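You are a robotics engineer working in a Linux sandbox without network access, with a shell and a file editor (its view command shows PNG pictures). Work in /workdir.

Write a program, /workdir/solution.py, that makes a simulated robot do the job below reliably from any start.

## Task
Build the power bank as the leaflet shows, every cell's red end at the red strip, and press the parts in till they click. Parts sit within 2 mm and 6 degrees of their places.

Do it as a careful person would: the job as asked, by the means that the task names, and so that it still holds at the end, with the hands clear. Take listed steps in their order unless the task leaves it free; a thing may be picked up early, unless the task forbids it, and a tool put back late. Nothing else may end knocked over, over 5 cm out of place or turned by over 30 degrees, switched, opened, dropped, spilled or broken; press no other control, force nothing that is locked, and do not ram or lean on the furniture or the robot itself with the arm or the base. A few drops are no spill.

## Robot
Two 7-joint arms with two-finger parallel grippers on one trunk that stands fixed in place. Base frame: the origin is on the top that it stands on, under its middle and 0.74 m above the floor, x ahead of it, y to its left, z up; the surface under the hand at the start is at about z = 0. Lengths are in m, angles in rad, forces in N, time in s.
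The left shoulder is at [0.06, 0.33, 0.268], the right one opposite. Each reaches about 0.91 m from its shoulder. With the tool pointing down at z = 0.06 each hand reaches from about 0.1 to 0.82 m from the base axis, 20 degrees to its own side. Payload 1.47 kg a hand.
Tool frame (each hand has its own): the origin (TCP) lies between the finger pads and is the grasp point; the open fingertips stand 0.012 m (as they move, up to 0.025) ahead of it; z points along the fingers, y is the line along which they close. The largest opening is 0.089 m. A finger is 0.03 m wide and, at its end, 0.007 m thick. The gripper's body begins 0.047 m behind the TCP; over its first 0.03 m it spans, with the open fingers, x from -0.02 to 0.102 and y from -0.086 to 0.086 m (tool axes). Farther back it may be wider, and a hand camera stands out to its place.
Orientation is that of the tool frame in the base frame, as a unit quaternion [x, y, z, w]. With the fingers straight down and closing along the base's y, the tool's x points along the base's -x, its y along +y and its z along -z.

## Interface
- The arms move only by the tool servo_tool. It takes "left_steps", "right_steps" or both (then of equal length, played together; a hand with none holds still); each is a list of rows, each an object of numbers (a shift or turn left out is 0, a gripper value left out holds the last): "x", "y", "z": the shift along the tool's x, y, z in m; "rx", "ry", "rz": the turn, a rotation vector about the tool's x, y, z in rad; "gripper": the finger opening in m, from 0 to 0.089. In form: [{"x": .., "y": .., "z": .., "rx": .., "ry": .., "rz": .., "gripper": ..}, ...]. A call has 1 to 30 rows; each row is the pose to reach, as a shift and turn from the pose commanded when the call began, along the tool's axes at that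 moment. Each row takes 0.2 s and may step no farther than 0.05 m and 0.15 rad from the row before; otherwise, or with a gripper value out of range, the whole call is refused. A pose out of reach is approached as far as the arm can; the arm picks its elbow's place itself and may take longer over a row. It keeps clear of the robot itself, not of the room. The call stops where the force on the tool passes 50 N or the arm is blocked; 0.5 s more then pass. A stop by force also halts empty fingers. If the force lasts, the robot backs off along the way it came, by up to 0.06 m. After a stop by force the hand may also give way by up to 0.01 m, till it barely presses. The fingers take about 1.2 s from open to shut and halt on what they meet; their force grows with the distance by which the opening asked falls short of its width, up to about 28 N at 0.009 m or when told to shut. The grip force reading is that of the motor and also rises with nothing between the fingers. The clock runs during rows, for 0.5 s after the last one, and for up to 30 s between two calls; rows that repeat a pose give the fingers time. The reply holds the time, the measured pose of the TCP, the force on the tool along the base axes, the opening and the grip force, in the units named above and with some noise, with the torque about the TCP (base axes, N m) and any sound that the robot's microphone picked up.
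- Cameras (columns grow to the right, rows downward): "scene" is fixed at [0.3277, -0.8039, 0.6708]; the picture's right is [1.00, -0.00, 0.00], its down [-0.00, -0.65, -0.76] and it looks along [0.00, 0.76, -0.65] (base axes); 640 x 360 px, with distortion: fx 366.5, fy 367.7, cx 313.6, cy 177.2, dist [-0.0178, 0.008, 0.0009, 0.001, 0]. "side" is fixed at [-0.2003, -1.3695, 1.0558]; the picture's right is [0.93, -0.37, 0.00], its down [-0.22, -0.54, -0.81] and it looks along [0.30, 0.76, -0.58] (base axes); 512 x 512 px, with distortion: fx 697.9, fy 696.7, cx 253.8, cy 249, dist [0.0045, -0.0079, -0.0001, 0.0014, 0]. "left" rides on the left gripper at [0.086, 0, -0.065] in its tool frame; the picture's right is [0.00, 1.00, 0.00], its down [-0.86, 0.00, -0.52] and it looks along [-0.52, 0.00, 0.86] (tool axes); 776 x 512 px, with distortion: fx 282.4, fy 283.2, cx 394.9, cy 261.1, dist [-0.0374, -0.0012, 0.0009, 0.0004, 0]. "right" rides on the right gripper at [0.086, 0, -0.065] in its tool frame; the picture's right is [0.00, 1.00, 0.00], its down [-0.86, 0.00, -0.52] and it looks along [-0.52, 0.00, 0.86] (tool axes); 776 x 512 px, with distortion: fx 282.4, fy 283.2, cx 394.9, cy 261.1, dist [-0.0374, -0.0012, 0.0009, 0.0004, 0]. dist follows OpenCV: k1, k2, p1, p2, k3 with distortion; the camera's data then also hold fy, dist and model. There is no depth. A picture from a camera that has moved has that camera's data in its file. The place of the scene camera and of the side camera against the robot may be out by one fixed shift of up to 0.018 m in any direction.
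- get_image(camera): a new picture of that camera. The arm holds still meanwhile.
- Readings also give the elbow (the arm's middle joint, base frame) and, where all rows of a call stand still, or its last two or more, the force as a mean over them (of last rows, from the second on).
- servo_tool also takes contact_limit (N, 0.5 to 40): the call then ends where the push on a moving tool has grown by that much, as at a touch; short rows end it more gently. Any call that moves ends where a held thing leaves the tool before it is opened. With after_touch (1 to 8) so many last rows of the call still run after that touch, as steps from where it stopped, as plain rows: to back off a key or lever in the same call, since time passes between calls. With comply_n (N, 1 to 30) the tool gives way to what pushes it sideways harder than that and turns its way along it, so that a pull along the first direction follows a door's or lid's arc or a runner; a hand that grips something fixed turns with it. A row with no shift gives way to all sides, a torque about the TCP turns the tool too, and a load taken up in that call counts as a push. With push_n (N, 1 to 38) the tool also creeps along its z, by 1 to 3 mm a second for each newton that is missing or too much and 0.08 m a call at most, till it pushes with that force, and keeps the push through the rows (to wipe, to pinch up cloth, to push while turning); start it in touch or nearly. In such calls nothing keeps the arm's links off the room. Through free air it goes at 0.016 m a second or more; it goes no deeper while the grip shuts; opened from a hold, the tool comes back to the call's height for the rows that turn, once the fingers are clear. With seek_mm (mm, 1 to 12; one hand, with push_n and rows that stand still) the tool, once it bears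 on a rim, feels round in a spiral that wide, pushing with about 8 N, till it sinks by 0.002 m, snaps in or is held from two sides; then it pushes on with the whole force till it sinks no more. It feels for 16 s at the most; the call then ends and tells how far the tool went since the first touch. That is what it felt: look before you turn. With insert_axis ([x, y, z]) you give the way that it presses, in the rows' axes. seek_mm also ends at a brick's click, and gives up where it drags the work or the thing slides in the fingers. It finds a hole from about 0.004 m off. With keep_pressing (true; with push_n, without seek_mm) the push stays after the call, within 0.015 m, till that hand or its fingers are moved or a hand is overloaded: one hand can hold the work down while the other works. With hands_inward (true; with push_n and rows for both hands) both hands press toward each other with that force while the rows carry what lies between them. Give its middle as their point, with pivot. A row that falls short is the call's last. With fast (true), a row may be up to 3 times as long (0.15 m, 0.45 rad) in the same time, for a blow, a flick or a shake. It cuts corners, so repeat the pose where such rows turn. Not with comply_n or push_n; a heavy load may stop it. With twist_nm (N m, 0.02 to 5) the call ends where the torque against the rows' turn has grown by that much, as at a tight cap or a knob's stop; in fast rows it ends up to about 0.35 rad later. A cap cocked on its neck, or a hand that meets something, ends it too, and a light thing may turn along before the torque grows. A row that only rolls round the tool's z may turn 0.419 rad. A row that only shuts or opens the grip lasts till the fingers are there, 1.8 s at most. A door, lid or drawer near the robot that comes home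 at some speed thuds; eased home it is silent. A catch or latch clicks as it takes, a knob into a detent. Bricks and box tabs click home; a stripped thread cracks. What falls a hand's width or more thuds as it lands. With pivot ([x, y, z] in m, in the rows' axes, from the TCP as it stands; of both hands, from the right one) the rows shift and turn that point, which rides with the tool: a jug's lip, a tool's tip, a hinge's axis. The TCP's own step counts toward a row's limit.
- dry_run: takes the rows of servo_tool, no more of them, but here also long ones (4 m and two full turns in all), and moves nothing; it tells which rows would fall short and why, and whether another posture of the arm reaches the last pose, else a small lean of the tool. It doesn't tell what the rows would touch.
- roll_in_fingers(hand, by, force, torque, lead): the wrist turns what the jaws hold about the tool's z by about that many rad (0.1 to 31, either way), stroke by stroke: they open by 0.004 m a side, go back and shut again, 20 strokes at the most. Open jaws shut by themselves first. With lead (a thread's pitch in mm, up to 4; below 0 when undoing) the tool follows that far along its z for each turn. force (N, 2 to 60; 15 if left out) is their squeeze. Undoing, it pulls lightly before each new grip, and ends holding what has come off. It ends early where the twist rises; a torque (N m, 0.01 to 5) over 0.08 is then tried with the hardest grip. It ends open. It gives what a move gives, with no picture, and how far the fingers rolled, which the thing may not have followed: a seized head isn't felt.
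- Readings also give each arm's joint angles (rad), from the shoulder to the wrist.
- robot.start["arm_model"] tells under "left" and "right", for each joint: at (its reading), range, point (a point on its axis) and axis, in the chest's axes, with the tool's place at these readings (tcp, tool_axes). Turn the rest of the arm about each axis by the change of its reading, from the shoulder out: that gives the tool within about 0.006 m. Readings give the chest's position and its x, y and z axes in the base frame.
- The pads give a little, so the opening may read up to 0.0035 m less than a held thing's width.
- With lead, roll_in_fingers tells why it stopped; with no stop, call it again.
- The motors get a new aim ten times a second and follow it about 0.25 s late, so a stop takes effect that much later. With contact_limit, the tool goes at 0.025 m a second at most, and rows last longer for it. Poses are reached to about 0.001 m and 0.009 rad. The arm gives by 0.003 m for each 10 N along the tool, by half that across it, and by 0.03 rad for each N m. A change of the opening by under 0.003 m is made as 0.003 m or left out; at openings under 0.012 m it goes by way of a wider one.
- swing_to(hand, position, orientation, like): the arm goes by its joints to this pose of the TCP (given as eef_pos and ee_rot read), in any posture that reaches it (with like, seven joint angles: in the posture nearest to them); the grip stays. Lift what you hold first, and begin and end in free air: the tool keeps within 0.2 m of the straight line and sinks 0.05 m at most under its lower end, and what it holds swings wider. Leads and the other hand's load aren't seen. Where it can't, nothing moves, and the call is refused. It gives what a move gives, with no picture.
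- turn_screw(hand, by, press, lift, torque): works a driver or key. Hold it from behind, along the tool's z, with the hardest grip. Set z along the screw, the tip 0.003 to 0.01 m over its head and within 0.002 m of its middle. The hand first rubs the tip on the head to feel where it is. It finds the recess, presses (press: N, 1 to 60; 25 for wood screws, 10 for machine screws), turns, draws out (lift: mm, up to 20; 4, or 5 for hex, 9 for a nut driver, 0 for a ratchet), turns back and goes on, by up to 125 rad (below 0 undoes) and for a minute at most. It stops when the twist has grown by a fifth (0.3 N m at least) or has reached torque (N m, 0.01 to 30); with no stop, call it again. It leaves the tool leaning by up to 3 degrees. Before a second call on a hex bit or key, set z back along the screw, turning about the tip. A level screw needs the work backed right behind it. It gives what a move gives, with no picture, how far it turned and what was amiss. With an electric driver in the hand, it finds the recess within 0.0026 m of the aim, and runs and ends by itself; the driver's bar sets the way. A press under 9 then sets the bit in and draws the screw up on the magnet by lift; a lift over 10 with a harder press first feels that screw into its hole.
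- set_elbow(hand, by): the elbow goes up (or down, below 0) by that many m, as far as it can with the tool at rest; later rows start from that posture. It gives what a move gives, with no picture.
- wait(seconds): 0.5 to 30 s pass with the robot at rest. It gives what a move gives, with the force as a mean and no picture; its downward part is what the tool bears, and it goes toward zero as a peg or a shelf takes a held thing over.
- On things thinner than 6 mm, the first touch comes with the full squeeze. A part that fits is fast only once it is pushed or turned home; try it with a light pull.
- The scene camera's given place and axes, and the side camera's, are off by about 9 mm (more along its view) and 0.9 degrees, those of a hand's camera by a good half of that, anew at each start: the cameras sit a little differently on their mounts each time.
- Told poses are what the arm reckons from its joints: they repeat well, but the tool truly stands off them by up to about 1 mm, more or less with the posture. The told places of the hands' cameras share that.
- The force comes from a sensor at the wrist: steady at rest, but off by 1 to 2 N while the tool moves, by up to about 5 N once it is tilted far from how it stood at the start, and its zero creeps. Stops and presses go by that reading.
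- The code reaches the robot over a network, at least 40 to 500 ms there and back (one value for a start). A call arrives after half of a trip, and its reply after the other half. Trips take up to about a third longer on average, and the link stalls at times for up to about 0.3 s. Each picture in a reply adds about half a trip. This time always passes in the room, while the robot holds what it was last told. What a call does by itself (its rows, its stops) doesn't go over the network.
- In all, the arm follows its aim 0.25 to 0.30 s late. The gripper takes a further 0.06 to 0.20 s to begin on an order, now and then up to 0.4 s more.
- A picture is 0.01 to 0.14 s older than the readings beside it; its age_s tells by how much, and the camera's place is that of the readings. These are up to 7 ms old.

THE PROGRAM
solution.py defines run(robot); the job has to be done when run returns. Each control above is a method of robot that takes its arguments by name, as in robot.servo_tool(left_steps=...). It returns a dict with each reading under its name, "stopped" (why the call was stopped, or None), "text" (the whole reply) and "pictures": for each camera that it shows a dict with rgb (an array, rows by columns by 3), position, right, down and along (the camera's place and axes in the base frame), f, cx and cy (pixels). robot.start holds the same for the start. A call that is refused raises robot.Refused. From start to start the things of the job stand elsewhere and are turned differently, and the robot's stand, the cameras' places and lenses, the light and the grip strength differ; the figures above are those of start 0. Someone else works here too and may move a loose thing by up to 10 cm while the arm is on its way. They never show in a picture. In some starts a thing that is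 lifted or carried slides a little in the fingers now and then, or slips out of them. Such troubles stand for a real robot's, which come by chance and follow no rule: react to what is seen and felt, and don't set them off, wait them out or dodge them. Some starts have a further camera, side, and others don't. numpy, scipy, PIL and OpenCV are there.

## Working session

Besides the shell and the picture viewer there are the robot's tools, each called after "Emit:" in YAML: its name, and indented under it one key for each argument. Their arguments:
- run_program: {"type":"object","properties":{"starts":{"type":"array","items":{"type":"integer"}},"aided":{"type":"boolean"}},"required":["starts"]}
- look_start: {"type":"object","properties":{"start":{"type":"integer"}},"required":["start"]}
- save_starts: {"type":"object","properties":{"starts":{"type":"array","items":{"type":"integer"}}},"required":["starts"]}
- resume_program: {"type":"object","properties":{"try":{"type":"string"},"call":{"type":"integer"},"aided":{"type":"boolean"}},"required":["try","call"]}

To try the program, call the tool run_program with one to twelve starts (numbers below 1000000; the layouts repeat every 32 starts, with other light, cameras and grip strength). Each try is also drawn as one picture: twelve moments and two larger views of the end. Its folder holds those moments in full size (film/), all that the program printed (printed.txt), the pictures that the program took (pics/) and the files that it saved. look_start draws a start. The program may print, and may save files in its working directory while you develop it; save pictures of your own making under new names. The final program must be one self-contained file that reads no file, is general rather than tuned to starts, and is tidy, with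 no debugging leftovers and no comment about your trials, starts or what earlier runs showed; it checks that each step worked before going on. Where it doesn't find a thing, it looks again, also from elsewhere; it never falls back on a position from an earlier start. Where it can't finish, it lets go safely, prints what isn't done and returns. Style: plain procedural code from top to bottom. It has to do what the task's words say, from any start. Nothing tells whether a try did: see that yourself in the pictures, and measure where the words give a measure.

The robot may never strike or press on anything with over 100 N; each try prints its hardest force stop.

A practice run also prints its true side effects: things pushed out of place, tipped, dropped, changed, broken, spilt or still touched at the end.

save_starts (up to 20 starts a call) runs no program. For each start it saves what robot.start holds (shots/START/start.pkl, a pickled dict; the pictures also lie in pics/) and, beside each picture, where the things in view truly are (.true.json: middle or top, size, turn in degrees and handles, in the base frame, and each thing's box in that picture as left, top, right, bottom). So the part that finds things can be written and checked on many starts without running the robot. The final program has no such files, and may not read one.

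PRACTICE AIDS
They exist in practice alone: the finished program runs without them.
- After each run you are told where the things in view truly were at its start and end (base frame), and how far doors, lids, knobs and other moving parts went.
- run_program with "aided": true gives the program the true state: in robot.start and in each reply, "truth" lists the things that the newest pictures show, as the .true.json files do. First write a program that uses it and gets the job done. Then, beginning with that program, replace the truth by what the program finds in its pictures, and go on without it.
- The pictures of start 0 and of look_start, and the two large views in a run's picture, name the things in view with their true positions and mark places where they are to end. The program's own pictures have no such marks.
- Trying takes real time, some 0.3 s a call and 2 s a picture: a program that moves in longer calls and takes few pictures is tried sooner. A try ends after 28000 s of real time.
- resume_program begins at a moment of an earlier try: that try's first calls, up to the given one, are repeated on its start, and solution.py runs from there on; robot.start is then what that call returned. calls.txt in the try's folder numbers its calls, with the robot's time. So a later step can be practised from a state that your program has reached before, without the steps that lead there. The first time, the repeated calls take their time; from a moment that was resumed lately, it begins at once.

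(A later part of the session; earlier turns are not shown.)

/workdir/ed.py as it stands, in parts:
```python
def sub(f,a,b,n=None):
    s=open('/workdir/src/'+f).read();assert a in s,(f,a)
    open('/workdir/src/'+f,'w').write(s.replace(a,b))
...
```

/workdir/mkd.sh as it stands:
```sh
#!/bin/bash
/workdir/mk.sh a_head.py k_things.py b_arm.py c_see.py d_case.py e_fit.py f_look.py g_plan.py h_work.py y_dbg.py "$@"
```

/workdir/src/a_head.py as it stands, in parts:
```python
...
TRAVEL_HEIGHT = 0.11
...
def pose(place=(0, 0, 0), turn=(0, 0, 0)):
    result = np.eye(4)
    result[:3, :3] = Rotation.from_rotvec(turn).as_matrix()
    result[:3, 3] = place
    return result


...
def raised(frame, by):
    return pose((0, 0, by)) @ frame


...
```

```bash
cd /workdir; cat src/c_see.py src/d_case.py src/e_fit.py
```

```text
# ---------------------------------------------------------------- pictures

# Hue and its tolerance in degrees, least and most saturation, least and most brightness against the table.
PAINTS = {
    "red": (355, 13, 0.33, 2, 0.15, 9),
    "orange": (18, 14, 0.3, 2, 0.2, 9),
    "wood": (32, 12, 0.2, 0.62, 0.2, 9),
    "yellow": (51, 11, 0.35, 2, 0.3, 9),
    "green": (147, 25, 0.25, 2, 0.2, 9),
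    "purple": (265, 25, 0.38, 2, 0.15, 9),
    "navy": (226, 11, 0.35, 2, 0.1, 0.65),
    "white": (0, 999, -1, 0.35, 0.5, 9),
    "grey": (0, 999, -1, 0.32, 0.18, 9),
    "dark": (0, 999, -1, 0.4, -1, 0.6),
}


def share_of(paint, colours):
    """How much each pixel looks like the paint, from 0 to 1."""
    middle, tolerance, *limits = PAINTS[paint]
    hue, saturation, brightness = cv2.split(cv2.cvtColor(colours, cv2.COLOR_RGB2HSV))
    margins = [(tolerance - np.abs((hue - middle + 180) % 360 - 180)) / (0.6 * tolerance),
               (saturation - limits[0]) / 0.15, (limits[1] - saturation) / 0.15,
               (brightness - limits[2]) / 0.15, (limits[3] - brightness) / 0.15]
    return np.clip(np.min(margins, axis=0) + 0.5, 0, 1)


def take_view(hand):
    picture = world["robot"].get_image(camera=hand)["pictures"][hand]
    told = np.eye(4)
    told[:3] = np.column_stack([picture[key] for key in ("right", "down", "along", "position")])
    return {"hand": hand, "rgb": picture["rgb"], "told": told, "tool": measured(hand), "gap": opening(hand),
            "focal": np.array([picture["f"], picture["fy"]]), "centre": np.array([picture["cx"], picture["cy"]]),
            "dist": np.array(picture["dist"], float)}


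def colours_of(view):
    return view["rgb"].astype(np.float32) / world["table colour"][view["hand"]]


def camera_of(view):
    mount = world["mount"][view["hand"]]
    return view["told"] @ pose(mount[:3], mount[3:])


def project(view, points, camera=None):
    local = apply(inverse(camera_of(view) if camera is None else camera), points)
    x, y = (np.clip(local[..., k] / np.maximum(local[..., 2], 1e-4), -1.8, 1.8) for k in (0, 1))
    k1, k2, p1, p2, k3 = view["dist"]
    square = x * x + y * y
    gain = 1 + square * (k1 + square * (k2 + square * k3))
    bent = np.stack([x * gain + 2 * p1 * x * y + p2 * (square + 2 * x * x),
                     y * gain + 2 * p2 * x * y + p1 * (square + 2 * y * y)], -1)
    return bent * view["focal"] + view["centre"]


def sample(image, pixels):
    return cv2.remap(image, pixels.astype(np.float32), None, cv2.INTER_LINEAR)


def corners(xs, ys, zs):
    return np.array([(x, y, z) for x in xs for y in ys for z in zs], float)


def blot(mask, view, points):
    cv2.fillConvexPoly(mask, cv2.convexHull(np.round(project(view, points)).astype(np.int32)), 0)


def unhidden(view, margin=1.5 * MM):
    """1 where the picture shows the room, 0 where it shows the gripper."""
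    mask = np.ones(view["rgb"].shape[:2], np.float32)
    inner, tip, wide = view["gap"] / 2 - margin, tip_reach(view["gap"]) + margin, 0.015 + margin
    for side in (-1, 1):
        outer = inner + 2 * margin
        finger = np.r_[corners((-wide, wide), (side * inner, side * (outer + 0.008)), [tip]),
                       corners((-wide, wide), (side * inner, side * (outer + 0.014)), [tip - 0.04])]
        knuckle = corners((-wide, wide), (side * inner, side * (outer + 0.03)), (tip - 0.036, tip - 0.07))
        blot(mask, view, apply(view["tool"], finger))
        blot(mask, view, apply(view["tool"], knuckle))
    blot(mask, view, apply(view["tool"], corners([0.03], (-0.07, 0, 0.07), (-0.044 + margin, -0.07))))
    return mask


def grid(frame, half_size, step):
    xs, ys = (np.arange(-round(half / step), round(half / step) + 1) * step for half in half_size)
    return apply(frame, np.stack([*np.meshgrid(xs, ys), np.zeros((len(ys), len(xs)))], -1))


def table_colour(views):
    """The table is grey and fills most of the working area: that gives a camera's colour cast and brightness."""
    points = grid(flat(0.28, 0, 0, 0), (0.2, 0.5), 0.008)
    pixels = [sample(view["rgb"], project(view, points))[sample(unhidden(view, 0.008), project(view, points)) > 0.9]
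              for view in views]
    logs = np.log(np.concatenate(pixels) + 1.0)
    logs = logs[logs.min(1) > np.log(45)]
    tint = logs - logs.mean(1, keepdims=True)
    cast = np.zeros(3)
    for tolerance in (0.25, 0.12, 0.06):
        near = np.abs(tint - cast).max(1) < tolerance
        cast = np.median(tint[near], axis=0)
    return np.exp(cast + np.median(logs[near].mean(1))).astype(np.float32)


def paint_maps(views, points, paints):
    """The share of each paint at the points, as a mean over the views that counts near and steep ones most."""
    sums, total = np.zeros((len(paints), *points.shape[:2]), np.float32), 1e-3
    for view in views:
        pixels, offset = project(view, points), camera_of(view)[:3, 3] - points
        weight = sample(unhidden(view, 0.004), pixels) * (offset[..., 2] / (offset ** 2).sum(-1)) ** 2
        colours = sample(colours_of(view), pixels)
        sums += [weight * share_of(paint, colours) for paint in paints]
        total = total + weight
    return (sums / total).astype(np.float32)


def top_view_kernel(thing, paint, yaw, extent):
    """Weights that give the paint's mean share on the thing, turned by the yaw, less its share round it."""
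    local = grid(flat(0, 0, 0, -yaw), (extent, extent), thing["grain"] * MM)[..., :2] / MM
    box = lambda half, centre: np.clip((half - np.abs(local - centre)) / thing["grain"] + 0.5, 0, 1).prod(-1)
    shape = np.zeros(local.shape[:2])
    for patch_paint, half, centre in thing["top view"]:
        shape += box(half, centre) * ((patch_paint == paint) - shape)
    rest = box(np.add(thing["half size"], 8), 0) - shape
    thin = min(thing["half size"]) < 3
    return (shape / shape.sum() - (1.8 if thin else 1) * rest / rest.sum()).astype(np.float32)


def find(name, views, middle, half_size, count=1, taken=(), yaws=None):
    """Slides and turns the thing's top view over an area; gives its likeliest poses outside the things already taken."""
    thing = THINGS[name]
    step, extent = thing["grain"] * MM, (np.hypot(*thing["half size"]) + 12) * MM
    paints = sorted({patch[0] for patch in thing["top view"]} & set(PAINTS))
    points = grid(flat(*middle, 0, 0), np.add(half_size, extent), step)
    if yaws is None:
        yaws = np.linspace(0, 2 * np.pi, 8 * int(np.clip(0.5 * extent / step, 4, 15)), endpoint=False)
        yaws = yaws[:len(yaws) // 2] if thing.get("symmetric") else yaws
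    best, best_rest = np.full(points.shape[:2], -9.0), np.zeros((*points.shape[:2], 2))
    for height in thing["heights"]:
        maps = paint_maps(views, points + (0, 0, (height - thing.get("below", 0)) * MM), paints)
        for yaw in yaws:
            score = np.mean([cv2.filter2D(shares, -1, top_view_kernel(thing, paint, yaw, extent), borderType=cv2.BORDER_CONSTANT)
                             for paint, shares in zip(paints, maps)], axis=0)
            best_rest[score > best] = height * MM, yaw
            best = np.maximum(best, score)
    best[(np.abs(points[..., :2] - middle) > half_size).any(-1)] = -9
    found, taken = [], list(taken)
    while len(found) < count:
        for other, place in taken:
            best[(np.abs(apply(inverse(place), points)[..., :2]) / MM < np.add(THINGS[other]["half size"], 6)).all(-1)] = -9
        at = np.unravel_index(best.argmax(), best.shape)
        if best[at] < thing["least score"]:
            break
        found.append(flat(*points[at][:2], *best_rest[at]))
        note_score(name, best[at], found[-1])
        taken = [(name, found[-1])]
    return found


# ---------------------------------------------------------------- the case

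# Printed marks on the case's floor and the screws of its jig, in mm in the case's frame.
MARKS = ([("plus", x, 22, 14.3) for x in BAYS] + [("minus", x, -22, 14.3) for x in BAYS]
         + [("screw", x, y, 12.3) for x in (-60, 60) for y in (-51, 51)])
MARK_PLACES = np.array([mark[1:] for mark in MARKS]) * MM


def sight_marks(view, case, reach, clear):
    """Looks for the marks near where this pose of the case has them; gives their numbers and pixels."""
    step = 0.4 * MM
    plane = raised(case, 0.015)
    points = grid(plane, (0.125, 0.08), step)
    pixels = project(view, points)
    logs, seen = np.log(sample(colours_of(view), pixels) + 0.06), sample(clear, pixels)
    x, y = np.abs(grid(np.eye(4), (5.6 * MM, 5.6 * MM), step)[..., :2] / MM).transpose(2, 0, 1)
    stroke = np.clip(np.minimum(4.1 - x, 1.1 - y) / 0.4 + 0.5, 0, 1)
    looks = {"plus": (logs[..., 0] - logs[..., 1], np.maximum(stroke, stroke.T)),
             "minus": (logs.mean(-1), stroke[6:-6]),
             "screw": (logs[..., 2], np.clip((3.5 - np.hypot(x, y)) / 0.4 + 0.5, 0, 1))}
    matches = {}
    for kind, (channel, shape) in looks.items():
        shape = cv2.GaussianBlur(shape.astype(np.float32), (0, 0), 1.0)
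        match = np.nan_to_num(cv2.matchTemplate(channel, shape, cv2.TM_CCOEFF_NORMED))
        match = np.pad(match, [(size // 2, size // 2) for size in shape.shape])
        matches[kind] = np.clip(match, 0, 1) * (cv2.erode(seen, np.ones((21, 21))) > 0.9)
    eye = apply(inverse(plane), camera_of(view)[:3, 3])
    rays = MARK_PLACES - [0, 0, 0.015] - eye
    expected = np.round((eye - rays * eye[2] / rays[:, 2:])[:, 1::-1] / step).astype(int) + np.array(seen.shape) // 2
    window = lambda image, at, half: image[at[0] - half:at[0] + half + 1, at[1] - half:at[1] + half + 1]
    peak = lambda image: np.array(np.unravel_index(image.argmax(), image.shape)) - image.shape[0] // 2
    votes = {kind: cv2.dilate(match ** 4, np.ones((7, 7))) + 0.1 * match ** 4 for kind, match in matches.items()}
    expected += peak(sum(window(votes[mark[0]], at, int(reach / step)) for mark, at in zip(MARKS, expected)))
    numbers, places = [], []
    for number, (mark, at) in enumerate(zip(MARKS, expected)):
        near = window(matches[mark[0]], at + peak(window(matches[mark[0]], at, 7)), 1)
        if near[1, 1] > 0.78 and near[1, 1] == near.max() and near.min() > 0:
            at = at + peak(window(matches[mark[0]], at, 7))
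            fine = [0.5 * (a - c) / (a - 2 * b + c - 1e-9) for a, b, c in (near[1], near[:, 1])]
            numbers.append(number)
            places.append(points[at[0], at[1]] + plane[:3, :2] @ fine * step)
    return numbers, project(view, np.reshape(places, (-1, 3)))


def fit_case(view, case, reach, clear=None):
    """The pose of the case as this one view has it, and the marks that agree with it."""
    clear = unhidden(view) if clear is None else clear
    numbers, pixels = sight_marks(view, case, reach, clear)
    moved = lambda change: case @ pose(change[:3], change[3:])
    misses = lambda change: project(view, apply(moved(change), MARK_PLACES[numbers])) - pixels
    doubt = np.array([2, 2, 0.12, 0.4, 0.4, 6]) * reach
    change = least_squares(lambda x: np.r_[misses(x).ravel() / 0.3, x / doubt], np.zeros(6), loss="soft_l1", x_scale=doubt).x
    good = np.linalg.norm(misses(change), axis=1) < 1.2
    return moved(change), np.array(numbers, int)[good], pixels[good]


def calibrate(hand, sightings, case):
    """Solves for the camera's true place on its mount and for the case; each view may be a little off besides."""
    def misses(x):
        places, result = apply(flat(x[6], x[7], 0, x[8]), MARK_PLACES), [x[:3] / 0.01, x[3:6] / 0.01]
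        for (view, numbers, pixels), slack in zip(sightings, x[9:].reshape(-1, 6)):
            camera = view["told"] @ pose(x[:3] + slack[:3], x[3:6] + slack[3:])
            result += [(project(view, places[numbers], camera) - pixels).ravel() / 0.2, slack[:3] / 0.0004, slack[3:] / 0.001]
        return np.concatenate(result)

    first = np.r_[world["mount"][hand], case[:2, 3], yaw_of(case), np.zeros(6 * len(sightings))]
    x = least_squares(misses, first, loss="soft_l1", x_scale=MM).x
    world["mount"][hand] = x[:6]
    return flat(x[6], x[7], 0, x[8])


# ---------------------------------------------------------------- fine places of the parts

def cell_edges(eye):
    """A cell's flanks as seen from the eye, its far end and the border of its red end."""
    toward = np.arctan2(eye[0], eye[2])
    spread = np.arccos(min(CELL_RADIUS / np.hypot(eye[0], eye[2]), 1))
    outward = lambda angle: np.array([np.sin(angle), 0, np.cos(angle)])
    edges = [("green", CELL_RADIUS * outward(toward + side * spread) + (0, y, 0), outward(toward + side * spread))
             for side in (-1, 1) for y in np.linspace(-29, 21, 14)]
    for angle in toward + np.linspace(-0.8, 0.8, 6):
        edges.append(("red", CELL_RADIUS * outward(angle) + (0, 24.1, 0), (0, -1, 0)))
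        edges.append(("green", CELL_RADIUS * outward(angle) + (0, -32.5, 0), (0, -1, 0)))
    return edges


def rim_edges(name):
    edges = []
    for tint, half, centre in THINGS[name]["rims"]:
        for axis in (0, 1):
            along = half[1 - axis] - min(1.5, 0.5 * half[1 - axis])
            for side in (-1, 1):
                for offset in np.linspace(-along, along, int(np.clip(along, 4, 14))):
                    point, normal = np.r_[centre, 0.0], np.zeros(3)
                    point[axis] += side * half[axis]
                    point[1 - axis] += offset
                    normal[axis] = side
                    edges.append((tint, point, normal))
    return edges


def contrast(colours, tints, pixels, normals):
    """How much more of its tint each edge point has a pixel inside than a pixel outside."""
    inside, outside = (sample(colours, pixels + side * normals) for side in (-1, 1))
    return ((inside - outside) * tints).sum(-1) / ((inside + outside).mean(-1) + 0.25)


def fit_edges(name, views, guess, frame, search, doubt, margin=1.5 * MM):
    """Moves the part from the guess till its edges lie on those in the views.

    search and doubt give, for shifts and turns about the frame's axes, how far to try and how far the guess
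    may be off. Gives the pose and the share of the edge points in sight that agree with it.
    """
    moved = lambda change: frame @ pose(change[:3], change[3:6]) @ inverse(frame) @ guess
    seen = []
    for view in views:
        eye = apply(inverse(guess), camera_of(view)[:3, 3]) / MM
        tints, points, normals = zip(*(cell_edges(eye) if name == "cell" else rim_edges(name)))
        points, normals = np.array(points) * MM, np.array(normals, float)
        pixels, ahead = (project(view, apply(guess, points + shift * normals)) for shift in (0, MM))
        along = np.cross(normals, [0, 0, 1]) if name != "cell" else np.where(normals[:, 1:2] == 0, [0, 1, 0], np.cross(points, [0, 1, 0]) * 100)
        tangent = project(view, apply(guess, points + MM * along)) - pixels
        across = tangent[:, ::-1] * [1, -1] / np.linalg.norm(tangent, axis=1, keepdims=True)
        across *= np.sign((across * (ahead - pixels)).sum(1, keepdims=True))
        clear = sample(unhidden(view, margin), pixels[None])[0] > 0.99
        if clear.any():
            colours = cv2.GaussianBlur(colours_of(view), (0, 0), 0.6)
            seen.append((view, colours, np.array([TINTS[tint] for tint in tints])[clear], points[clear], across[clear]))
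    if not seen:
        return guess, 0.0

    lever = max(THINGS[name]["half size"]) * MM
    steps = [0.8 * MM] * 3 + [0.8 * MM / lever] * 3
    ranges = [np.arange(-int(span / step), int(span / step) + 1) * step for span, step in zip(search, steps)]
    changes = np.stack(np.meshgrid(*ranges), -1).reshape(-1, 6)
    turns = Rotation.from_rotvec(changes[:, 3:]).as_matrix()
    score = -0.02 * ((changes / np.maximum(doubt, search)) ** 2).sum(1)
    for view, colours, tints, points, across in seen:
        tried = apply(inverse(frame) @ guess, points) @ turns.transpose(0, 2, 1) + changes[:, None, :3]
        score += np.tanh(contrast(colours, tints, project(view, apply(frame, tried)), 1.3 * across) / 0.2).sum(1) / 3
    change = changes[score.argmax()]

    # Further unknowns: how far blur moves all edges outward, and a shift of each view but the last,
    # as the arm's own errors change with its pose.
    offsets = np.arange(-3, 3.01, 0.25)
    unknowns = np.r_[change, np.zeros(1 + 3 * len(seen))]
    scale = np.r_[doubt, 1.0, np.full(3 * len(seen) - 3, 0.15 * MM), np.full(3, 1e-6)]
    edge_pixels = lambda x: [project(view, apply(moved(x), points) + slack)
                             for (view, _, _, points, _), slack in zip(seen, x[7:].reshape(-1, 3))]
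    for _ in range(2):
        targets = []
        for pixels, (_, colours, tints, _, across) in zip(edge_pixels(unknowns), seen):
            profile = contrast(colours, tints, pixels + offsets[:, None, None] * across, across)
            strength = profile.max(0)
            crest = np.maximum(profile - 0.7 * strength, 0) + 1e-9
            sharp = (strength > 0.04) & (np.abs(offsets[profile.argmax(0)]) < 3)
            targets.append(((pixels * across).sum(1) + offsets @ crest / crest.sum(0), sharp))
        misses = lambda x: np.concatenate([((pixels * sight[4]).sum(1) + x[6] - target)[sharp]
                                           for pixels, sight, (target, sharp) in zip(edge_pixels(x), seen, targets)])
        unknowns = least_squares(lambda x: np.r_[misses(x) / 1.2, x / scale], unknowns, loss="soft_l1", x_scale=scale).x
    note_fit(name, seen, targets, moved(unknowns))
    return moved(unknowns), (np.abs(misses(unknowns)) < 1.3).sum() / sum(len(sharp) for _, sharp in targets)


def fit_resting(name, views, guess):
    tilt = 0.015 if name in ("cell", "cover") else 0.003
    search = [6 * MM, 6 * MM, 0, 0, 0, 3 * MM / (max(THINGS[name]["half size"]) * MM)]
    doubt = np.array([6 * MM, 6 * MM, (3 if name in ("cell", "cover") else 1.5) * MM, tilt, 1e-4 if name == "cell" else tilt, 0.2])
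    guesses = [flat(*guess[:2, 3], height * MM, yaw_of(guess)) for height in THINGS[name]["heights"]]
    return max((fit_edges(name, views, guess, guess, search, doubt) for guess in guesses), key=lambda fit: fit[1])
```

```bash
cd /workdir; cat src/f_look.py src/g_plan.py
```

```text
# ---------------------------------------------------------------- looking round

def survey(radius=0.33, height=0.32, bearings=(-1.1, -0.35, 0.4, 1.2)):
    views = []
    for hand in sorted(HANDS, key=world["parked"].get):
        for bearing in sorted(bearings, reverse=world["parked"][hand]):
            travel(hand, from_polar(hand, radius, bearing * OUTER_SIDE[hand], height, 0.0, lean_in=-0.1), 0.089)
            views.append(take_view(hand))
    world["survey"] = views


def look_at_case(hand, jig):
    """Views the case from all sides, which also calibrates this hand's camera; tells whether that worked."""
    radius, bearing = to_polar(hand, pointing_down(*jig[:3, 3], 0), 0)[:2]
    sightings, case = [], None
    for twist, height in ((0.0, 0.2), (-2.3, 0.13), (-0.8, 0.11), (0.8, 0.13), (2.3, 0.11)):
        travel(hand, from_polar(hand, np.clip(radius, 0.26, 0.66), bearing, height, twist), 0.089)
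        view = take_view(hand)
        if case is None:
            seen = find("jig", [view], jig[:2, 3], (0.03, 0.03), yaws=yaw_of(jig) + np.radians(np.arange(-6, 7)))
            guesses = [flat(*place[:2, 3], 0, yaw_of(place) + turn) for place in seen for turn in (0, np.pi)]
        else:
            guesses = [case]
        fits = [fit_case(view, fit_case(view, guess, 0.014)[0], 0.003) for guess in guesses]
        for place, numbers, pixels in sorted(fits, key=lambda fit: -len(fit[1]))[:1]:
            if len(numbers) >= 9:
                sightings.append((view, numbers, pixels))
                case = world["case"][hand] = calibrate(hand, sightings, place)
    note("case", hand, [len(s[1]) for s in sightings], None if case is None else np.r_[case[:2, 3] * 1000, np.degrees(yaw_of(case))])
    return len(sightings) >= 3


def find_case():
    for radius, height in ((0.33, 0.32), (0.30, 0.24)):
        survey(radius, height)
        world["table colour"] = {hand: table_colour([view for view in world["survey"] if view["hand"] == hand]) for hand in HANDS}
        for jig in find("jig", world["survey"], (0.28, 0), (0.2, 0.5)):
            world["front"] = jig[0, 3] + 0.08
            if all([look_at_case(hand, jig) for hand in HANDS[::-1]]):
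                world["jig"] = ("jig", raised(world["case"]["left"], jig[2, 3]))
                return True
    return False


def still_needed(name):
    return sum(part == name for part, _ in STEPS[len(world["built"]):])


def as_supplied(name, place):
    """Of a part that looks alike both ways round, takes the way that is nearer to the case's."""
    against = np.cos(yaw_of(place) - yaw_of(world["jig"][1])) < 0
    return place @ flat(0, 0, 0, np.pi) if THINGS[name].get("symmetric") and against else place


def find_loose_parts():
    world["loose"] = []
    for name in filter(still_needed, THINGS):
        found = find(name, world["survey"], (0.26, 0), (0.25, 0.8), still_needed(name), [world["jig"]] + world["loose"])
        world["loose"] += [(name, as_supplied(name, place)) for place in found]


def look_closely(name, views, middle):
    """Renews what is known of such parts round this point, and farther round if none is there; tells whether it saw one."""
    for half in (0.035, 0.13):
        world["loose"] = [(other, place) for other, place in world["loose"]
                          if other != name or np.abs(place[:2, 3] - middle).max() > half - 0.005]
        count = max(still_needed(name) - sum(other == name for other, _ in world["loose"]), 1)
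        fits = [fit_resting(name, views, place)
                for place in find(name, views, middle, (half, half), count, [world["jig"]] + world["loose"])]
        note_close(name, half, fits)
        found = [(name, as_supplied(name, place)) for place, support in fits if support > 0.55]
        world["loose"] += found
        if found:
            return True
    return False


# ---------------------------------------------------------------- choosing a grasp

GRIPPER_BODY = np.r_[corners([0.105], (-0.03, 0.03), [-0.05]), corners((-0.02, 0.02), (-0.065, 0.065), [-0.047])]
FINGER_PLAY = 0.006


def lowest_fingertip(tool, width):
    outer = width / 2 + FINGER_PLAY + 0.007
    return apply(tool, corners((-0.015, 0.015), (-outer, outer), [tip_reach(width)]))[:, 2].min()


def tip_offset(hand, tool):
    return apply(tool, (0, 0, 0.025))[:2] - SHOULDER[hand]


def least_radius(hand, tool):
    """About how near to the arm's foot the fingertips get with the tool turned like this."""
    _, _, _, twist, _, lean_in = to_polar(hand, tool, 0)
    return 0.165 - 0.15 * lean_in + 0.03 * max(-np.cos(twist), 0)


def awkwardness(hand, tool, margin=0.0):
    """0 where the arm reaches the pose with ease, more where it may not, infinite where it is not to try."""
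    radius = np.linalg.norm(tip_offset(hand, tool))
    short, body = least_radius(hand, tool) + margin - radius, apply(tool, GRIPPER_BODY)
    by_trunk = np.linalg.norm(body[:, :2], axis=1).min() < 0.06
    by_other_arm = np.linalg.norm(tool[:2, 3] - SHOULDER[other_hand(hand)]) < 0.19
    if short > 0.03 or radius > 0.715 or by_trunk or by_other_arm or posture_for(hand, [tool]) is None:
        return np.inf
    into_leaflet = (body[:, 0] - 0.4 * body[:, 2]).max() - world["front"] - 0.11
    return max(short, 0) / 0.01 + max(radius - 0.5, 0) / 0.1 + max(into_leaflet, 0) / 0.005 + 0.2 * (not suits(hand, tool, 0))


def surface_points(name, place):
    thing = THINGS[name]
    points = grid(np.eye(4), np.multiply(thing["half size"], MM), min(4, *thing["half size"]) * MM).reshape(-1, 3)
    if name == "cell":
        points[:, 2] = np.sqrt(np.maximum((CELL_RADIUS * MM) ** 2 - points[:, 0] ** 2, 0))
    else:
        points[:, 2] = thing.get("peak", 0) * MM
    return apply(place, points)


def clearance(tool, width, points):
    """How far the points are from the room that the open fingers and the gripper's body sweep on their way in."""
    x, y, z = apply(inverse(tool), points).T
    behind = tip_reach(width) - z
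    fingers = np.max([np.abs(x) - 0.015, np.abs(y) - width / 2 - FINGER_PLAY - 0.0075 - 0.15 * behind, -behind], axis=0)
    body = np.max([np.abs(x - 0.041) - 0.063, np.abs(y) - 0.07, z + 0.045], axis=0)
    return min(fingers.min(), body.min())


def ways_to_hold(name):
    """All the grasps to choose from, the plainest first: (drawback, grip, tool in the part's frame, spin round a cell's axis)."""
    ways = []
    for grip in THINGS[name]["grips"]:
        heading, width, depth, _, drawback = grip
        by_ends = name == "cell" and heading == ALONG_X
        slides = (0, -7, 7) if by_ends else (0, -12, 12, -22, 22) if name == "cell" else (0,)
        pitches = (0,) if by_ends or max(THINGS[name]["half size"]) > 40 else (0, -8, 8, -16, 16, -23, 23)
        spins = (0, -8, 8, -16, 16, -23, 23) if name == "cell" else (0,)
        for flip, slide, pitch, spin in itertools.product((0, np.pi), slides, pitches, spins):
            tips = pointing_down(THINGS[name].get("grip shift", 0) * MM * (heading == ALONG_X), 0, -depth * MM, heading + flip)
            grasp = tips @ pose((slide * MM, 0, 0), (0, np.radians(pitch), 0)) @ pose((0, 0, -tip_reach(width * MM)))
            cost = drawback + (abs(pitch) + abs(spin)) / 12 + abs(slide) / 15
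            ways.append((cost, grip, grasp, pose(turn=(0, np.radians(spin), 0))))
    return sorted(ways, key=lambda way: way[0])


def choose_grasp(name, seat, margin):
    """The best hand, part and grasp, such that the arm can both take the part and put it into its seat."""
    best, ways = {"cost": np.inf}, ways_to_hold(name)
    for part in [part for part in world["loose"] if part[0] == name]:
        place = flat(*part[1][:3, 3], yaw_of(part[1]))
        others = np.concatenate([surface_points(*other) for other in [world["jig"]] + world["loose"] if other is not part])
        others = np.r_[others[np.linalg.norm(others - place[:3, 3], axis=1) < 0.15], [(0, 0, -1)]]
        ground = place[2, 3] - THINGS[name]["depth"] * MM if name == "cell" else 0
        for (cost, grip, grasp, spin), hand in itertools.product(ways, HANDS):
            if cost >= best["cost"]:
                break
            tool, width = place @ spin @ grasp, grip[1] * MM
            too_low = ground + MM - lowest_fingertip(tool, width)
            if too_low > 2 * MM or np.linalg.norm(tip_offset(hand, tool)) > 0.72:
                continue
            cost += awkwardness(hand, tool, margin) + 1.5 * max(2 - clearance(tool, width, others) / MM, 0)
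            cost += 0.3 * min(distance(world["aim"][hand], tool) / 0.15, 3)
            if cost >= best["cost"]:
                continue
            poses = [tool, hover_over(hand, tool), world["case"][hand] @ seat @ grasp]
            direct = grip[3] is not None and posture_for(hand, poses) is not None and awkwardness(hand, poses[2]) < 6
            cost += awkwardness(hand, poses[2]) if direct else 6
            posture = posture_for(hand, poses if direct else poses[:2])
            cost += 0.5 * (posture != world["posture"][hand])
            if cost < best["cost"] and posture is not None:
                best = {"cost": cost, "hand": hand, "posture": posture, "part": part, "grip": grip, "gap": width + 2 * FINGER_PLAY, "direct": direct,
                        "tool": raised(tool, max(too_low, 0)), "held": inverse(grasp),
                        "hover": hover_over(hand, tool, 0.12 if name == "cover" else 0.085)}
    return best if best["cost"] < np.inf else None


def hover_over(hand, tool, back=0.085):
    """The pose from which the camera has the grasp in the middle of its picture, moved off the arm's foot if need be."""
    hover = tool @ pose((0, 0, -back))
    out = tip_offset(hand, hover)
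    short = max(least_radius(hand, hover) + 0.02, 0.19) - np.linalg.norm(out)
    return pose(np.r_[out / np.linalg.norm(out) * max(short, 0), 0]) @ hover


def free_spot(plan):
    """A pose for setting the held part down on bare table, where it is easy to reach; or None."""
    hand, step = plan["hand"], 0.006
    points = grid(flat(0.28, 0, 0, 0), (0.24, 0.42), step)
    bare = paint_maps(world["survey"], points, ["white"])[0] > 0.6
    for other, place in [world["jig"]] + world["loose"]:
        bare &= (np.abs(apply(inverse(place), points)[..., :2]) / MM > THINGS[other]["half size"]).any(-1)
    room = cv2.distanceTransform(np.pad(bare, 1).astype(np.uint8), cv2.DIST_L2, 5)[1:-1, 1:-1] * step
    name, best = plan["part"][0], (np.inf, None)
    wanted = max(THINGS[name]["half size"]) * MM + 0.025
    for point, space in zip(points[::4, ::4].reshape(-1, 3), room[::4, ::4].ravel()):
        for turn in (0, np.pi / 2, -np.pi / 2) if space > 0.04 and np.linalg.norm(point) > 0.17 else ():
            spot = flat(*point[:2], THINGS[name]["depth"] * MM, yaw_of(world["jig"][1]) + 0.95 * turn)
            cost = awkwardness(hand, spot @ inverse(plan["held"]), 0.06) + max(wanted - space, 0) / 0.01
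            cost += 0.2 * abs(turn) + 3 * np.linalg.norm(point - world["jig"][1][:3, 3])
            if cost < best[0] and suits(hand, spot @ inverse(plan["held"]), plan["posture"]):
                best = (cost, spot)
    return best[1]
```

```bash
cd /workdir; cat src/h_work.py src/y_dbg.py
```

```text
# ---------------------------------------------------------------- handling a part

def holding(plan):
    return abs(opening(plan["hand"]) - plan["grip"][1] * MM) < (2 if plan["grip"][1] < 6 else 3) * MM


def inspect(plan):
    """Looks at the chosen part from two places, the last one right over its grasp."""
    hand, hover, (name, place) = plan["hand"], plan["hover"], plan["part"]
    asides = [hover @ pose(shift) for shift in ((-0.07, 0, 0), (0, 0.06, 0), (0, -0.06, 0))]
    asides = [aside for aside in asides if awkwardness(hand, aside, 0.02) < 0.25 + awkwardness(hand, hover, 0.02)
              and suits(hand, aside, plan["posture"])]
    views = []
    for spot in asides[:1] + [hover]:
        travel(hand, spot, max(plan["gap"], 0.06), plan["posture"])
        views.append(take_view(hand))
    return look_closely(name, views, place[:2, 3])


def approach(plan):
    near = plan["tool"] @ pose((0, 0, -0.03))
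    return straight(world["aim"][plan["hand"]], near, 0.02), straight(near, plan["tool"], 0.005)


def take(plan):
    """Closes the fingers on the part and lifts it; tells whether it is held."""
    hand, tool = plan["hand"], plan["tool"]
    down, last = approach(plan)
    set_fingers(hand, plan["gap"])
    if play(hand, down):
        play(hand, last, contact_limit=5)
    short = apply(inverse(measured(hand)), tool[:3, 3])
    if np.linalg.norm(short) < 2.5 * MM:
        set_fingers(hand, 0)
        plan["held"] = pose(short * (1, 0, 1)) @ plan["held"]
    if not holding(plan):
        set_fingers(hand, plan["gap"])
    move(hand, raised(world["aim"][hand], 0.03), 0.006)
    move(hand, hover_over(hand, raised(tool, 0.03), 0.045), 0.02)
    return holding(plan)


def sight_over_seat(plan):
    """From one picture: where the case stands for this pose of the arm, and how the part lies in the fingers."""
    hand, name = plan["hand"], plan["part"][0]
    view = take_view(hand)
    tool, clear = view["tool"], unhidden(view)
    for other, place in [(name, tool @ plan["held"])] + [(other, world["case"][hand] @ seat) for other, seat in world["built"]]:
        (x, y), z = THINGS[other]["half size"], (THINGS[other].get("peak", 0) * (other == "cell"), -THINGS[other]["depth"])
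        if other in ("cell", "bar", "cover") or place[2, 3] > 0.05:
            blot(clear, view, apply(place, corners((-x, x), (-y, y), z) * MM))
    case, numbers, _ = fit_case(view, world["case"][hand], 0.002, clear)
    note_case(plan, case, numbers)
    if len(numbers) >= 2 and distance(case, world["case"][hand]) < 4 * MM:
        world["case"][hand] = flat(*case[:3, 3] * (1, 1, 0), yaw_of(case))
    pitch = 1e-5 if name == "cell" and plan["grip"][0] == ALONG_X else 0.015
    search, doubt = [5 * MM, 0, 3 * MM, 0, 3 * pitch, 0], np.array([0.6 * MM, 0.4 * MM, 1.5 * MM, 0.003, pitch, 0.005])
    place, support = fit_edges(name, [view], tool @ plan["held"], tool @ pose((0, 0, 0.022)), search, doubt, 0)
    note_held(plan, inverse(tool) @ place, support)
    if support > 0.7:
        plan["held"] = inverse(tool) @ place
        plan["held"][1, 3] = 0


def feel_way_in(plan, entry, goal):
    """Lowers the part gently; where it meets something, tries again a little aside of the place where it got deepest."""
    hand = plan["hand"]
    pattern = [(0, 0.7), (0, -0.7), (0.9, 0), (-0.9, 0), (0, 1.4), (0, -1.4), (1.8, 0), (-1.8, 0)]
    offsets, least = [np.zeros(2)], np.inf
    while offsets:
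        offset = offsets.pop(0)
        shift = pose(flat(0, 0, 0, yaw_of(goal))[:3, :2] @ offset * MM)
        if not (move(hand, shift @ entry, 0.015) and holding(plan)):
            return False
        move(hand, shift @ goal, 0.002, contact_limit=4)
        above = measured(hand)[2, 3] - goal[2, 3]
        note_in(plan, offset, above)
        if above < 2.8 * MM:
            return True
        if above < least - 3 * MM:
            offsets, least = list(offset + pattern), above
        rise(hand, entry[2, 3] + 0.002, 0.008)
    return False


def put_in(plan, seat):
    """Takes the held part to its seat, lowers it and lets go; tells whether it went in."""
    hand, (name, _), (heading, width, _, rim, _) = plan["hand"], plan["part"], plan["grip"]
    plan["seat"] = seat
    gap = width * MM + (0.007 if name in ("board", "display") else 0.01)
    if name == "cell" and heading == ALONG_Y and not BAYS[0] + 10 < seat[0, 3] / MM < BAYS[-1] - 10:
        rim += 3.5
    seated = world["case"][hand] @ seat @ inverse(plan["held"])
    hover = raised(seated, TRAVEL_HEIGHT - seated[2, 3]) @ pose((0, 0.045 * (name == "cover"), 0))
    for _ in range(3):
        if not (travel(hand, hover, posture=plan["posture"]) and holding(plan)):
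            return False
        sight_over_seat(plan)
        seated = world["case"][hand] @ seat @ inverse(plan["held"])
        goal = raised(seated, max(rim * MM - lowest_fingertip(seated, width * MM), 0.5 * MM))
        entry = raised(seated, (40 + THINGS[name]["depth"]) * MM - seat[2, 3])
        entry = raised(entry, max(goal[2, 3] + 4 * MM - entry[2, 3], 0))
        if move(hand, raised(entry, TRAVEL_HEIGHT - entry[2, 3]), 0.02) and feel_way_in(plan, entry, goal):
            set_fingers(hand, gap)
            rise(hand, entry[2, 3] + 0.012, 0.008)
            return True
    return False


def set_down(plan):
    """Sets the held part down on bare table; tells whether it did."""
    hand, spot = plan["hand"], free_spot(plan)
    if spot is None:
        return False
    goal = spot @ inverse(plan["held"])
    if not (travel(hand, raised(goal, TRAVEL_HEIGHT - goal[2, 3]), posture=plan["posture"]) and holding(plan)):
        return False
    move(hand, raised(goal, 0.03), 0.02)
    move(hand, raised(goal, -0.004), 0.003, contact_limit=3)
    world["loose"].append((plan["part"][0], measured(hand) @ plan["held"]))
    set_fingers(hand, plan["gap"])
    rise(hand, TRAVEL_HEIGHT, 0.015)
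    return True


def press_home(hand, name, seat, clicks_before):
    """Feels with shut fingers whether the part is down in its seat, and presses it till it clicks."""
    thing = THINGS[name]
    top = apply(world["case"][hand] @ seat, (0, 0, thing.get("peak", 0) * MM + tip_reach(0)))
    heading = yaw_of(world["case"][hand]) + (ALONG_Y if name in ("cell", "plate") else ALONG_X)
    tool = min((pointing_down(*top, heading + flip) for flip in (0, np.pi)),
               key=lambda tool: awkwardness(hand, tool) + distance(tool, world["aim"][hand]))
    above = raised(tool, 0.035)
    travel(hand, above)
    set_fingers(hand, 0)
    move(hand, raised(tool, 0.012), 0.015)
    touched = not move(hand, raised(tool, -0.005), 0.002, contact_limit=3)
    proud = measured(hand)[2, 3] - tool[2, 3]
    force = 0
    if touched and proud < 4 * MM:
        for force in (14, 22, 30) if thing.get("clicks") else (10,):
            play(hand, [world["aim"][hand]] * 3, push_n=force)
            if world["clicks"] > clicks_before:
                break
    note("  press", name, touched, "proud %.1f" % (proud / MM), "then %.1f" % ((measured(hand)[2, 3] - tool[2, 3]) / MM), "F", force, "clicks", world["clicks"] - clicks_before)
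    move(hand, raised(tool, max(TRAVEL_HEIGHT - tool[2, 3], 0.04)), 0.02)
    note_after(hand, name, seat)
    return world["clicks"] > clicks_before if thing.get("clicks") else touched and abs(proud) < 2.5 * MM


# ---------------------------------------------------------------- the job

def build_in(name, seat):
    """Finds such a part, puts it into the seat and presses it home; tells whether that worked."""
    margin, searches, inspected = 0.0, 0, False
    for _ in range(14):
        plan = choose_grasp(name, seat, margin)
        note_plan(name, plan)
        if plan is None:
            if searches == 3:
                return False
            survey(*[(0.33, 0.32), (0.30, 0.22), (0.38, 0.26)][searches])
            find_loose_parts()
            margin, searches, inspected = 0.0, searches + 1, False
            continue
        hand = plan["hand"]
        if not inspected or distance(plan["hover"], world["aim"][hand]) > 0.035 or plan["posture"] != world["posture"][hand]:
            inspected = inspect(plan)
            continue
        inspected = False
        if not can_reach(hand, sum(approach(plan), [])):
            margin += 0.008
            note("  no reach")
            continue
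        world["loose"] = [part for part in world["loose"] if part is not plan["part"]]
        clicks = world["clicks"]
        if take(plan):
            if plan["direct"] and put_in(plan, seat):
                return press_home(hand, name, seat, clicks)
            if holding(plan) and set_down(plan):
                margin = 0.0
                continue
        note("  lost", opening(hand))
        rise(hand, TRAVEL_HEIGHT)
        world["loose"] = []
    return False


def run(robot):
    start_up(robot)
    if not find_case():
        print("Not done: I could not find the case.")
        return
    find_loose_parts()
    for name, place in STEPS:
        seat = pose(np.multiply(place, MM))
        if not build_in(name, seat):
            print("Not done: the", name, "and the steps after it.")
            break
        world["built"].append((name, seat))
    for hand in HANDS:
        park(hand)


np.set_printoptions(precision=1, suppress=True, linewidth=220)
import pickle
def extra(r): return ' | '.join(l for l in r['text'].split('\n') if l.strip() and not any(l.startswith(k) for k in ('left_','right_','chest','clock','truth','left joints','right joints','stopped in row')))[:260]
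def log(*a):
    with open('log.txt','a') as f: print(*a,file=f)
def note(*a):
    log(*a)
    with open('notes.txt','a') as f: print(*a,file=f)
def six(T): return np.r_[T[:3,3]*1000,np.degrees(turn_of(T))]
CALLS=[0]
def note_move(hand, miss, r, options):
    e=extra(r)
    log(' mv',CALLS[0],hand[0],'t%.0f'%r['clock'],'at',np.array(r[hand+'_eef_pos'])*1000,'miss',miss*1000,'F',np.array(r[hand+'_wrist_force']),'op %.1f'%(r[hand+'_opening']*1000),options or '','STOP' if r['stopped'] else '',e)
    if 'out of reach' in e or (r['stopped'] and not options) or ('heard' in e and 'snap' not in e): note('!!',CALLS[0],hand,e[:150],r['stopped'])
def note_swing(hand, like, tool):
    r=world['reply'];log(' swing',CALLS[0],hand[0],'t%.0f'%r['clock'],np.round(r[hand+'_joint angles'],2).tolist(),(measured(hand)[:3,3]-tool[:3,3])*1000,extra(r))
def note_fit(*a): pass
def note_score(name,s,P): log('  found',name,'%.2f'%s,P[:3,3]*1000,'%.0f'%np.degrees(yaw_of(P)))
NAMES={'red c':'red strip','white c':'white strip','blue':'board','charge':'display','orange':'plate','white t':'lens','purple':'key','green':'cell','yellow':'bar'}
def true_of(name,near):
    T=[t for t in TRUTH[0] or [] if any(t['name'].startswith(k) and v==name for k,v in NAMES.items())]
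    return min(T,key=lambda t:np.linalg.norm(np.array(t['centre'])-near)) if T else None
def versus(name,P):
    t=true_of(name,P[:3,3])
    if t is None: return ''
    c=np.array(t['centre'])+(0,0,0 if name=='cell' else THINGS[name]['depth']*MM/2)
    return 'true %s %.0f tilt %s'%(apply(inverse(P),c)*1000,np.degrees(wrap(2*(np.radians(t['yaw'])-yaw_of(P)))/2),t.get('tilt') if name!='cell' else '')
def note_close(name,half,fits): note('  close',half,*['%s %.0f s%.2f %s;'%(P[:3,3]*1000,np.degrees(yaw_of(P)),s,versus(name,P)) for P,s in fits])
LASTPLAN=[None]
def note_plan(name,p):
    TAG[0]=name
    if p is None: return note('plan',name,None)
    pol=to_polar(p['hand'],p['tool'],0)
    note('plan',name,'call',CALLS[0],'t%.0f'%world['reply']['clock'],p['hand'],'cost %.1f'%p['cost'],'w',p['grip'][1],'p%d'%p['posture'],'' if p['direct'] else 'FETCH',p['part'][1][:3,3]*1000,'r%.0f tw%.1f lean %.2f %.2f'%(np.linalg.norm(tip_offset(p['hand'],p['tool']))*1000,pol[3],pol[4],pol[5]))
    LASTPLAN[0]=p
def note_case(p,case,numbers): note('  case',len(numbers),six(inverse(world['case'][p['hand']])@case)[[0,1,2,5]],'view',len(_VIEWS)-1)
def note_held(p,held,s): note('  held',six(inverse(p['held'])@held),'s%.2f'%s,'op %.1f'%(opening(p['hand'])*1000),versus(p['part'][0],measured(p['hand'])@p['held']))
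def note_truth(p,tag,seat): pass
def note_in(p,offset,above): note('  in',offset,'above %.1f'%(above*1000),six(inverse(world['case'][p['hand']]@p['seat'])@measured(p['hand'])@p['held'])[[0,1,2,5]],'call',CALLS[0])
def note_after(hand,name,seat):
    TAG[0]='after '+name;take_view(hand);note('  after',versus(name,world['case'][hand]@seat))
_VIEWS=[];_take=take_view;TAG=['']
def take_view(hand):
    v=_take(hand);d={k:x for k,x in v.items() if k!='rgb'};d['tag']=TAG[0];d['truth']=TRUTH[0];d['mount']=world['mount'][hand].copy();d['call']=CALLS[0]
    d['case']=dict(world['case']);d['plan']=dict(LASTPLAN[0] or {});d['built']=list(world['built']);d['loose']=list(world['loose'])
    _VIEWS.append(d);pickle.dump(_VIEWS,open('views.pkl','wb'));log(' view',len(_VIEWS)-1,hand,TAG[0]);return v
TRUTH=[None];_start=start_up
class _Spy:
    def __init__(s,r): s.r=r
    def __getattr__(s,k):
        if k!='start': CALLS[0]+=1
        return getattr(s.r,k)
    def get_image(s,**k):
        CALLS[0]+=1;r=s.r.get_image(**k);TRUTH[0]=r.get('truth');return r
def start_up(robot): _start(_Spy(robot))
```

```bash
cd /workdir; cat ed.py; python3 - <<'E'
from ed import *
sub('h_work.py','''raised(seated, TRAVEL_HEIGHT - seated[2, 3]) @ pose((0, 0.045 * (name == "cover"), 0))''','''raised(seated, TRAVEL_HEIGHT - seated[2, 3])''')
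E
./mkd.sh
```

```text
def sub(f,a,b,n=None):
    s=open('/workdir/src/'+f).read();assert a in s,(f,a)
    open('/workdir/src/'+f,'w').write(s.replace(a,b))
def between(f,a,b,new):
    s=open('/workdir/src/'+f).read();i=s.index(a);j=s.index(b,i) if b else len(s)
    open('/workdir/src/'+f,'w').write(s[:i]+new+s[j:])
1099 ../solution.py
```

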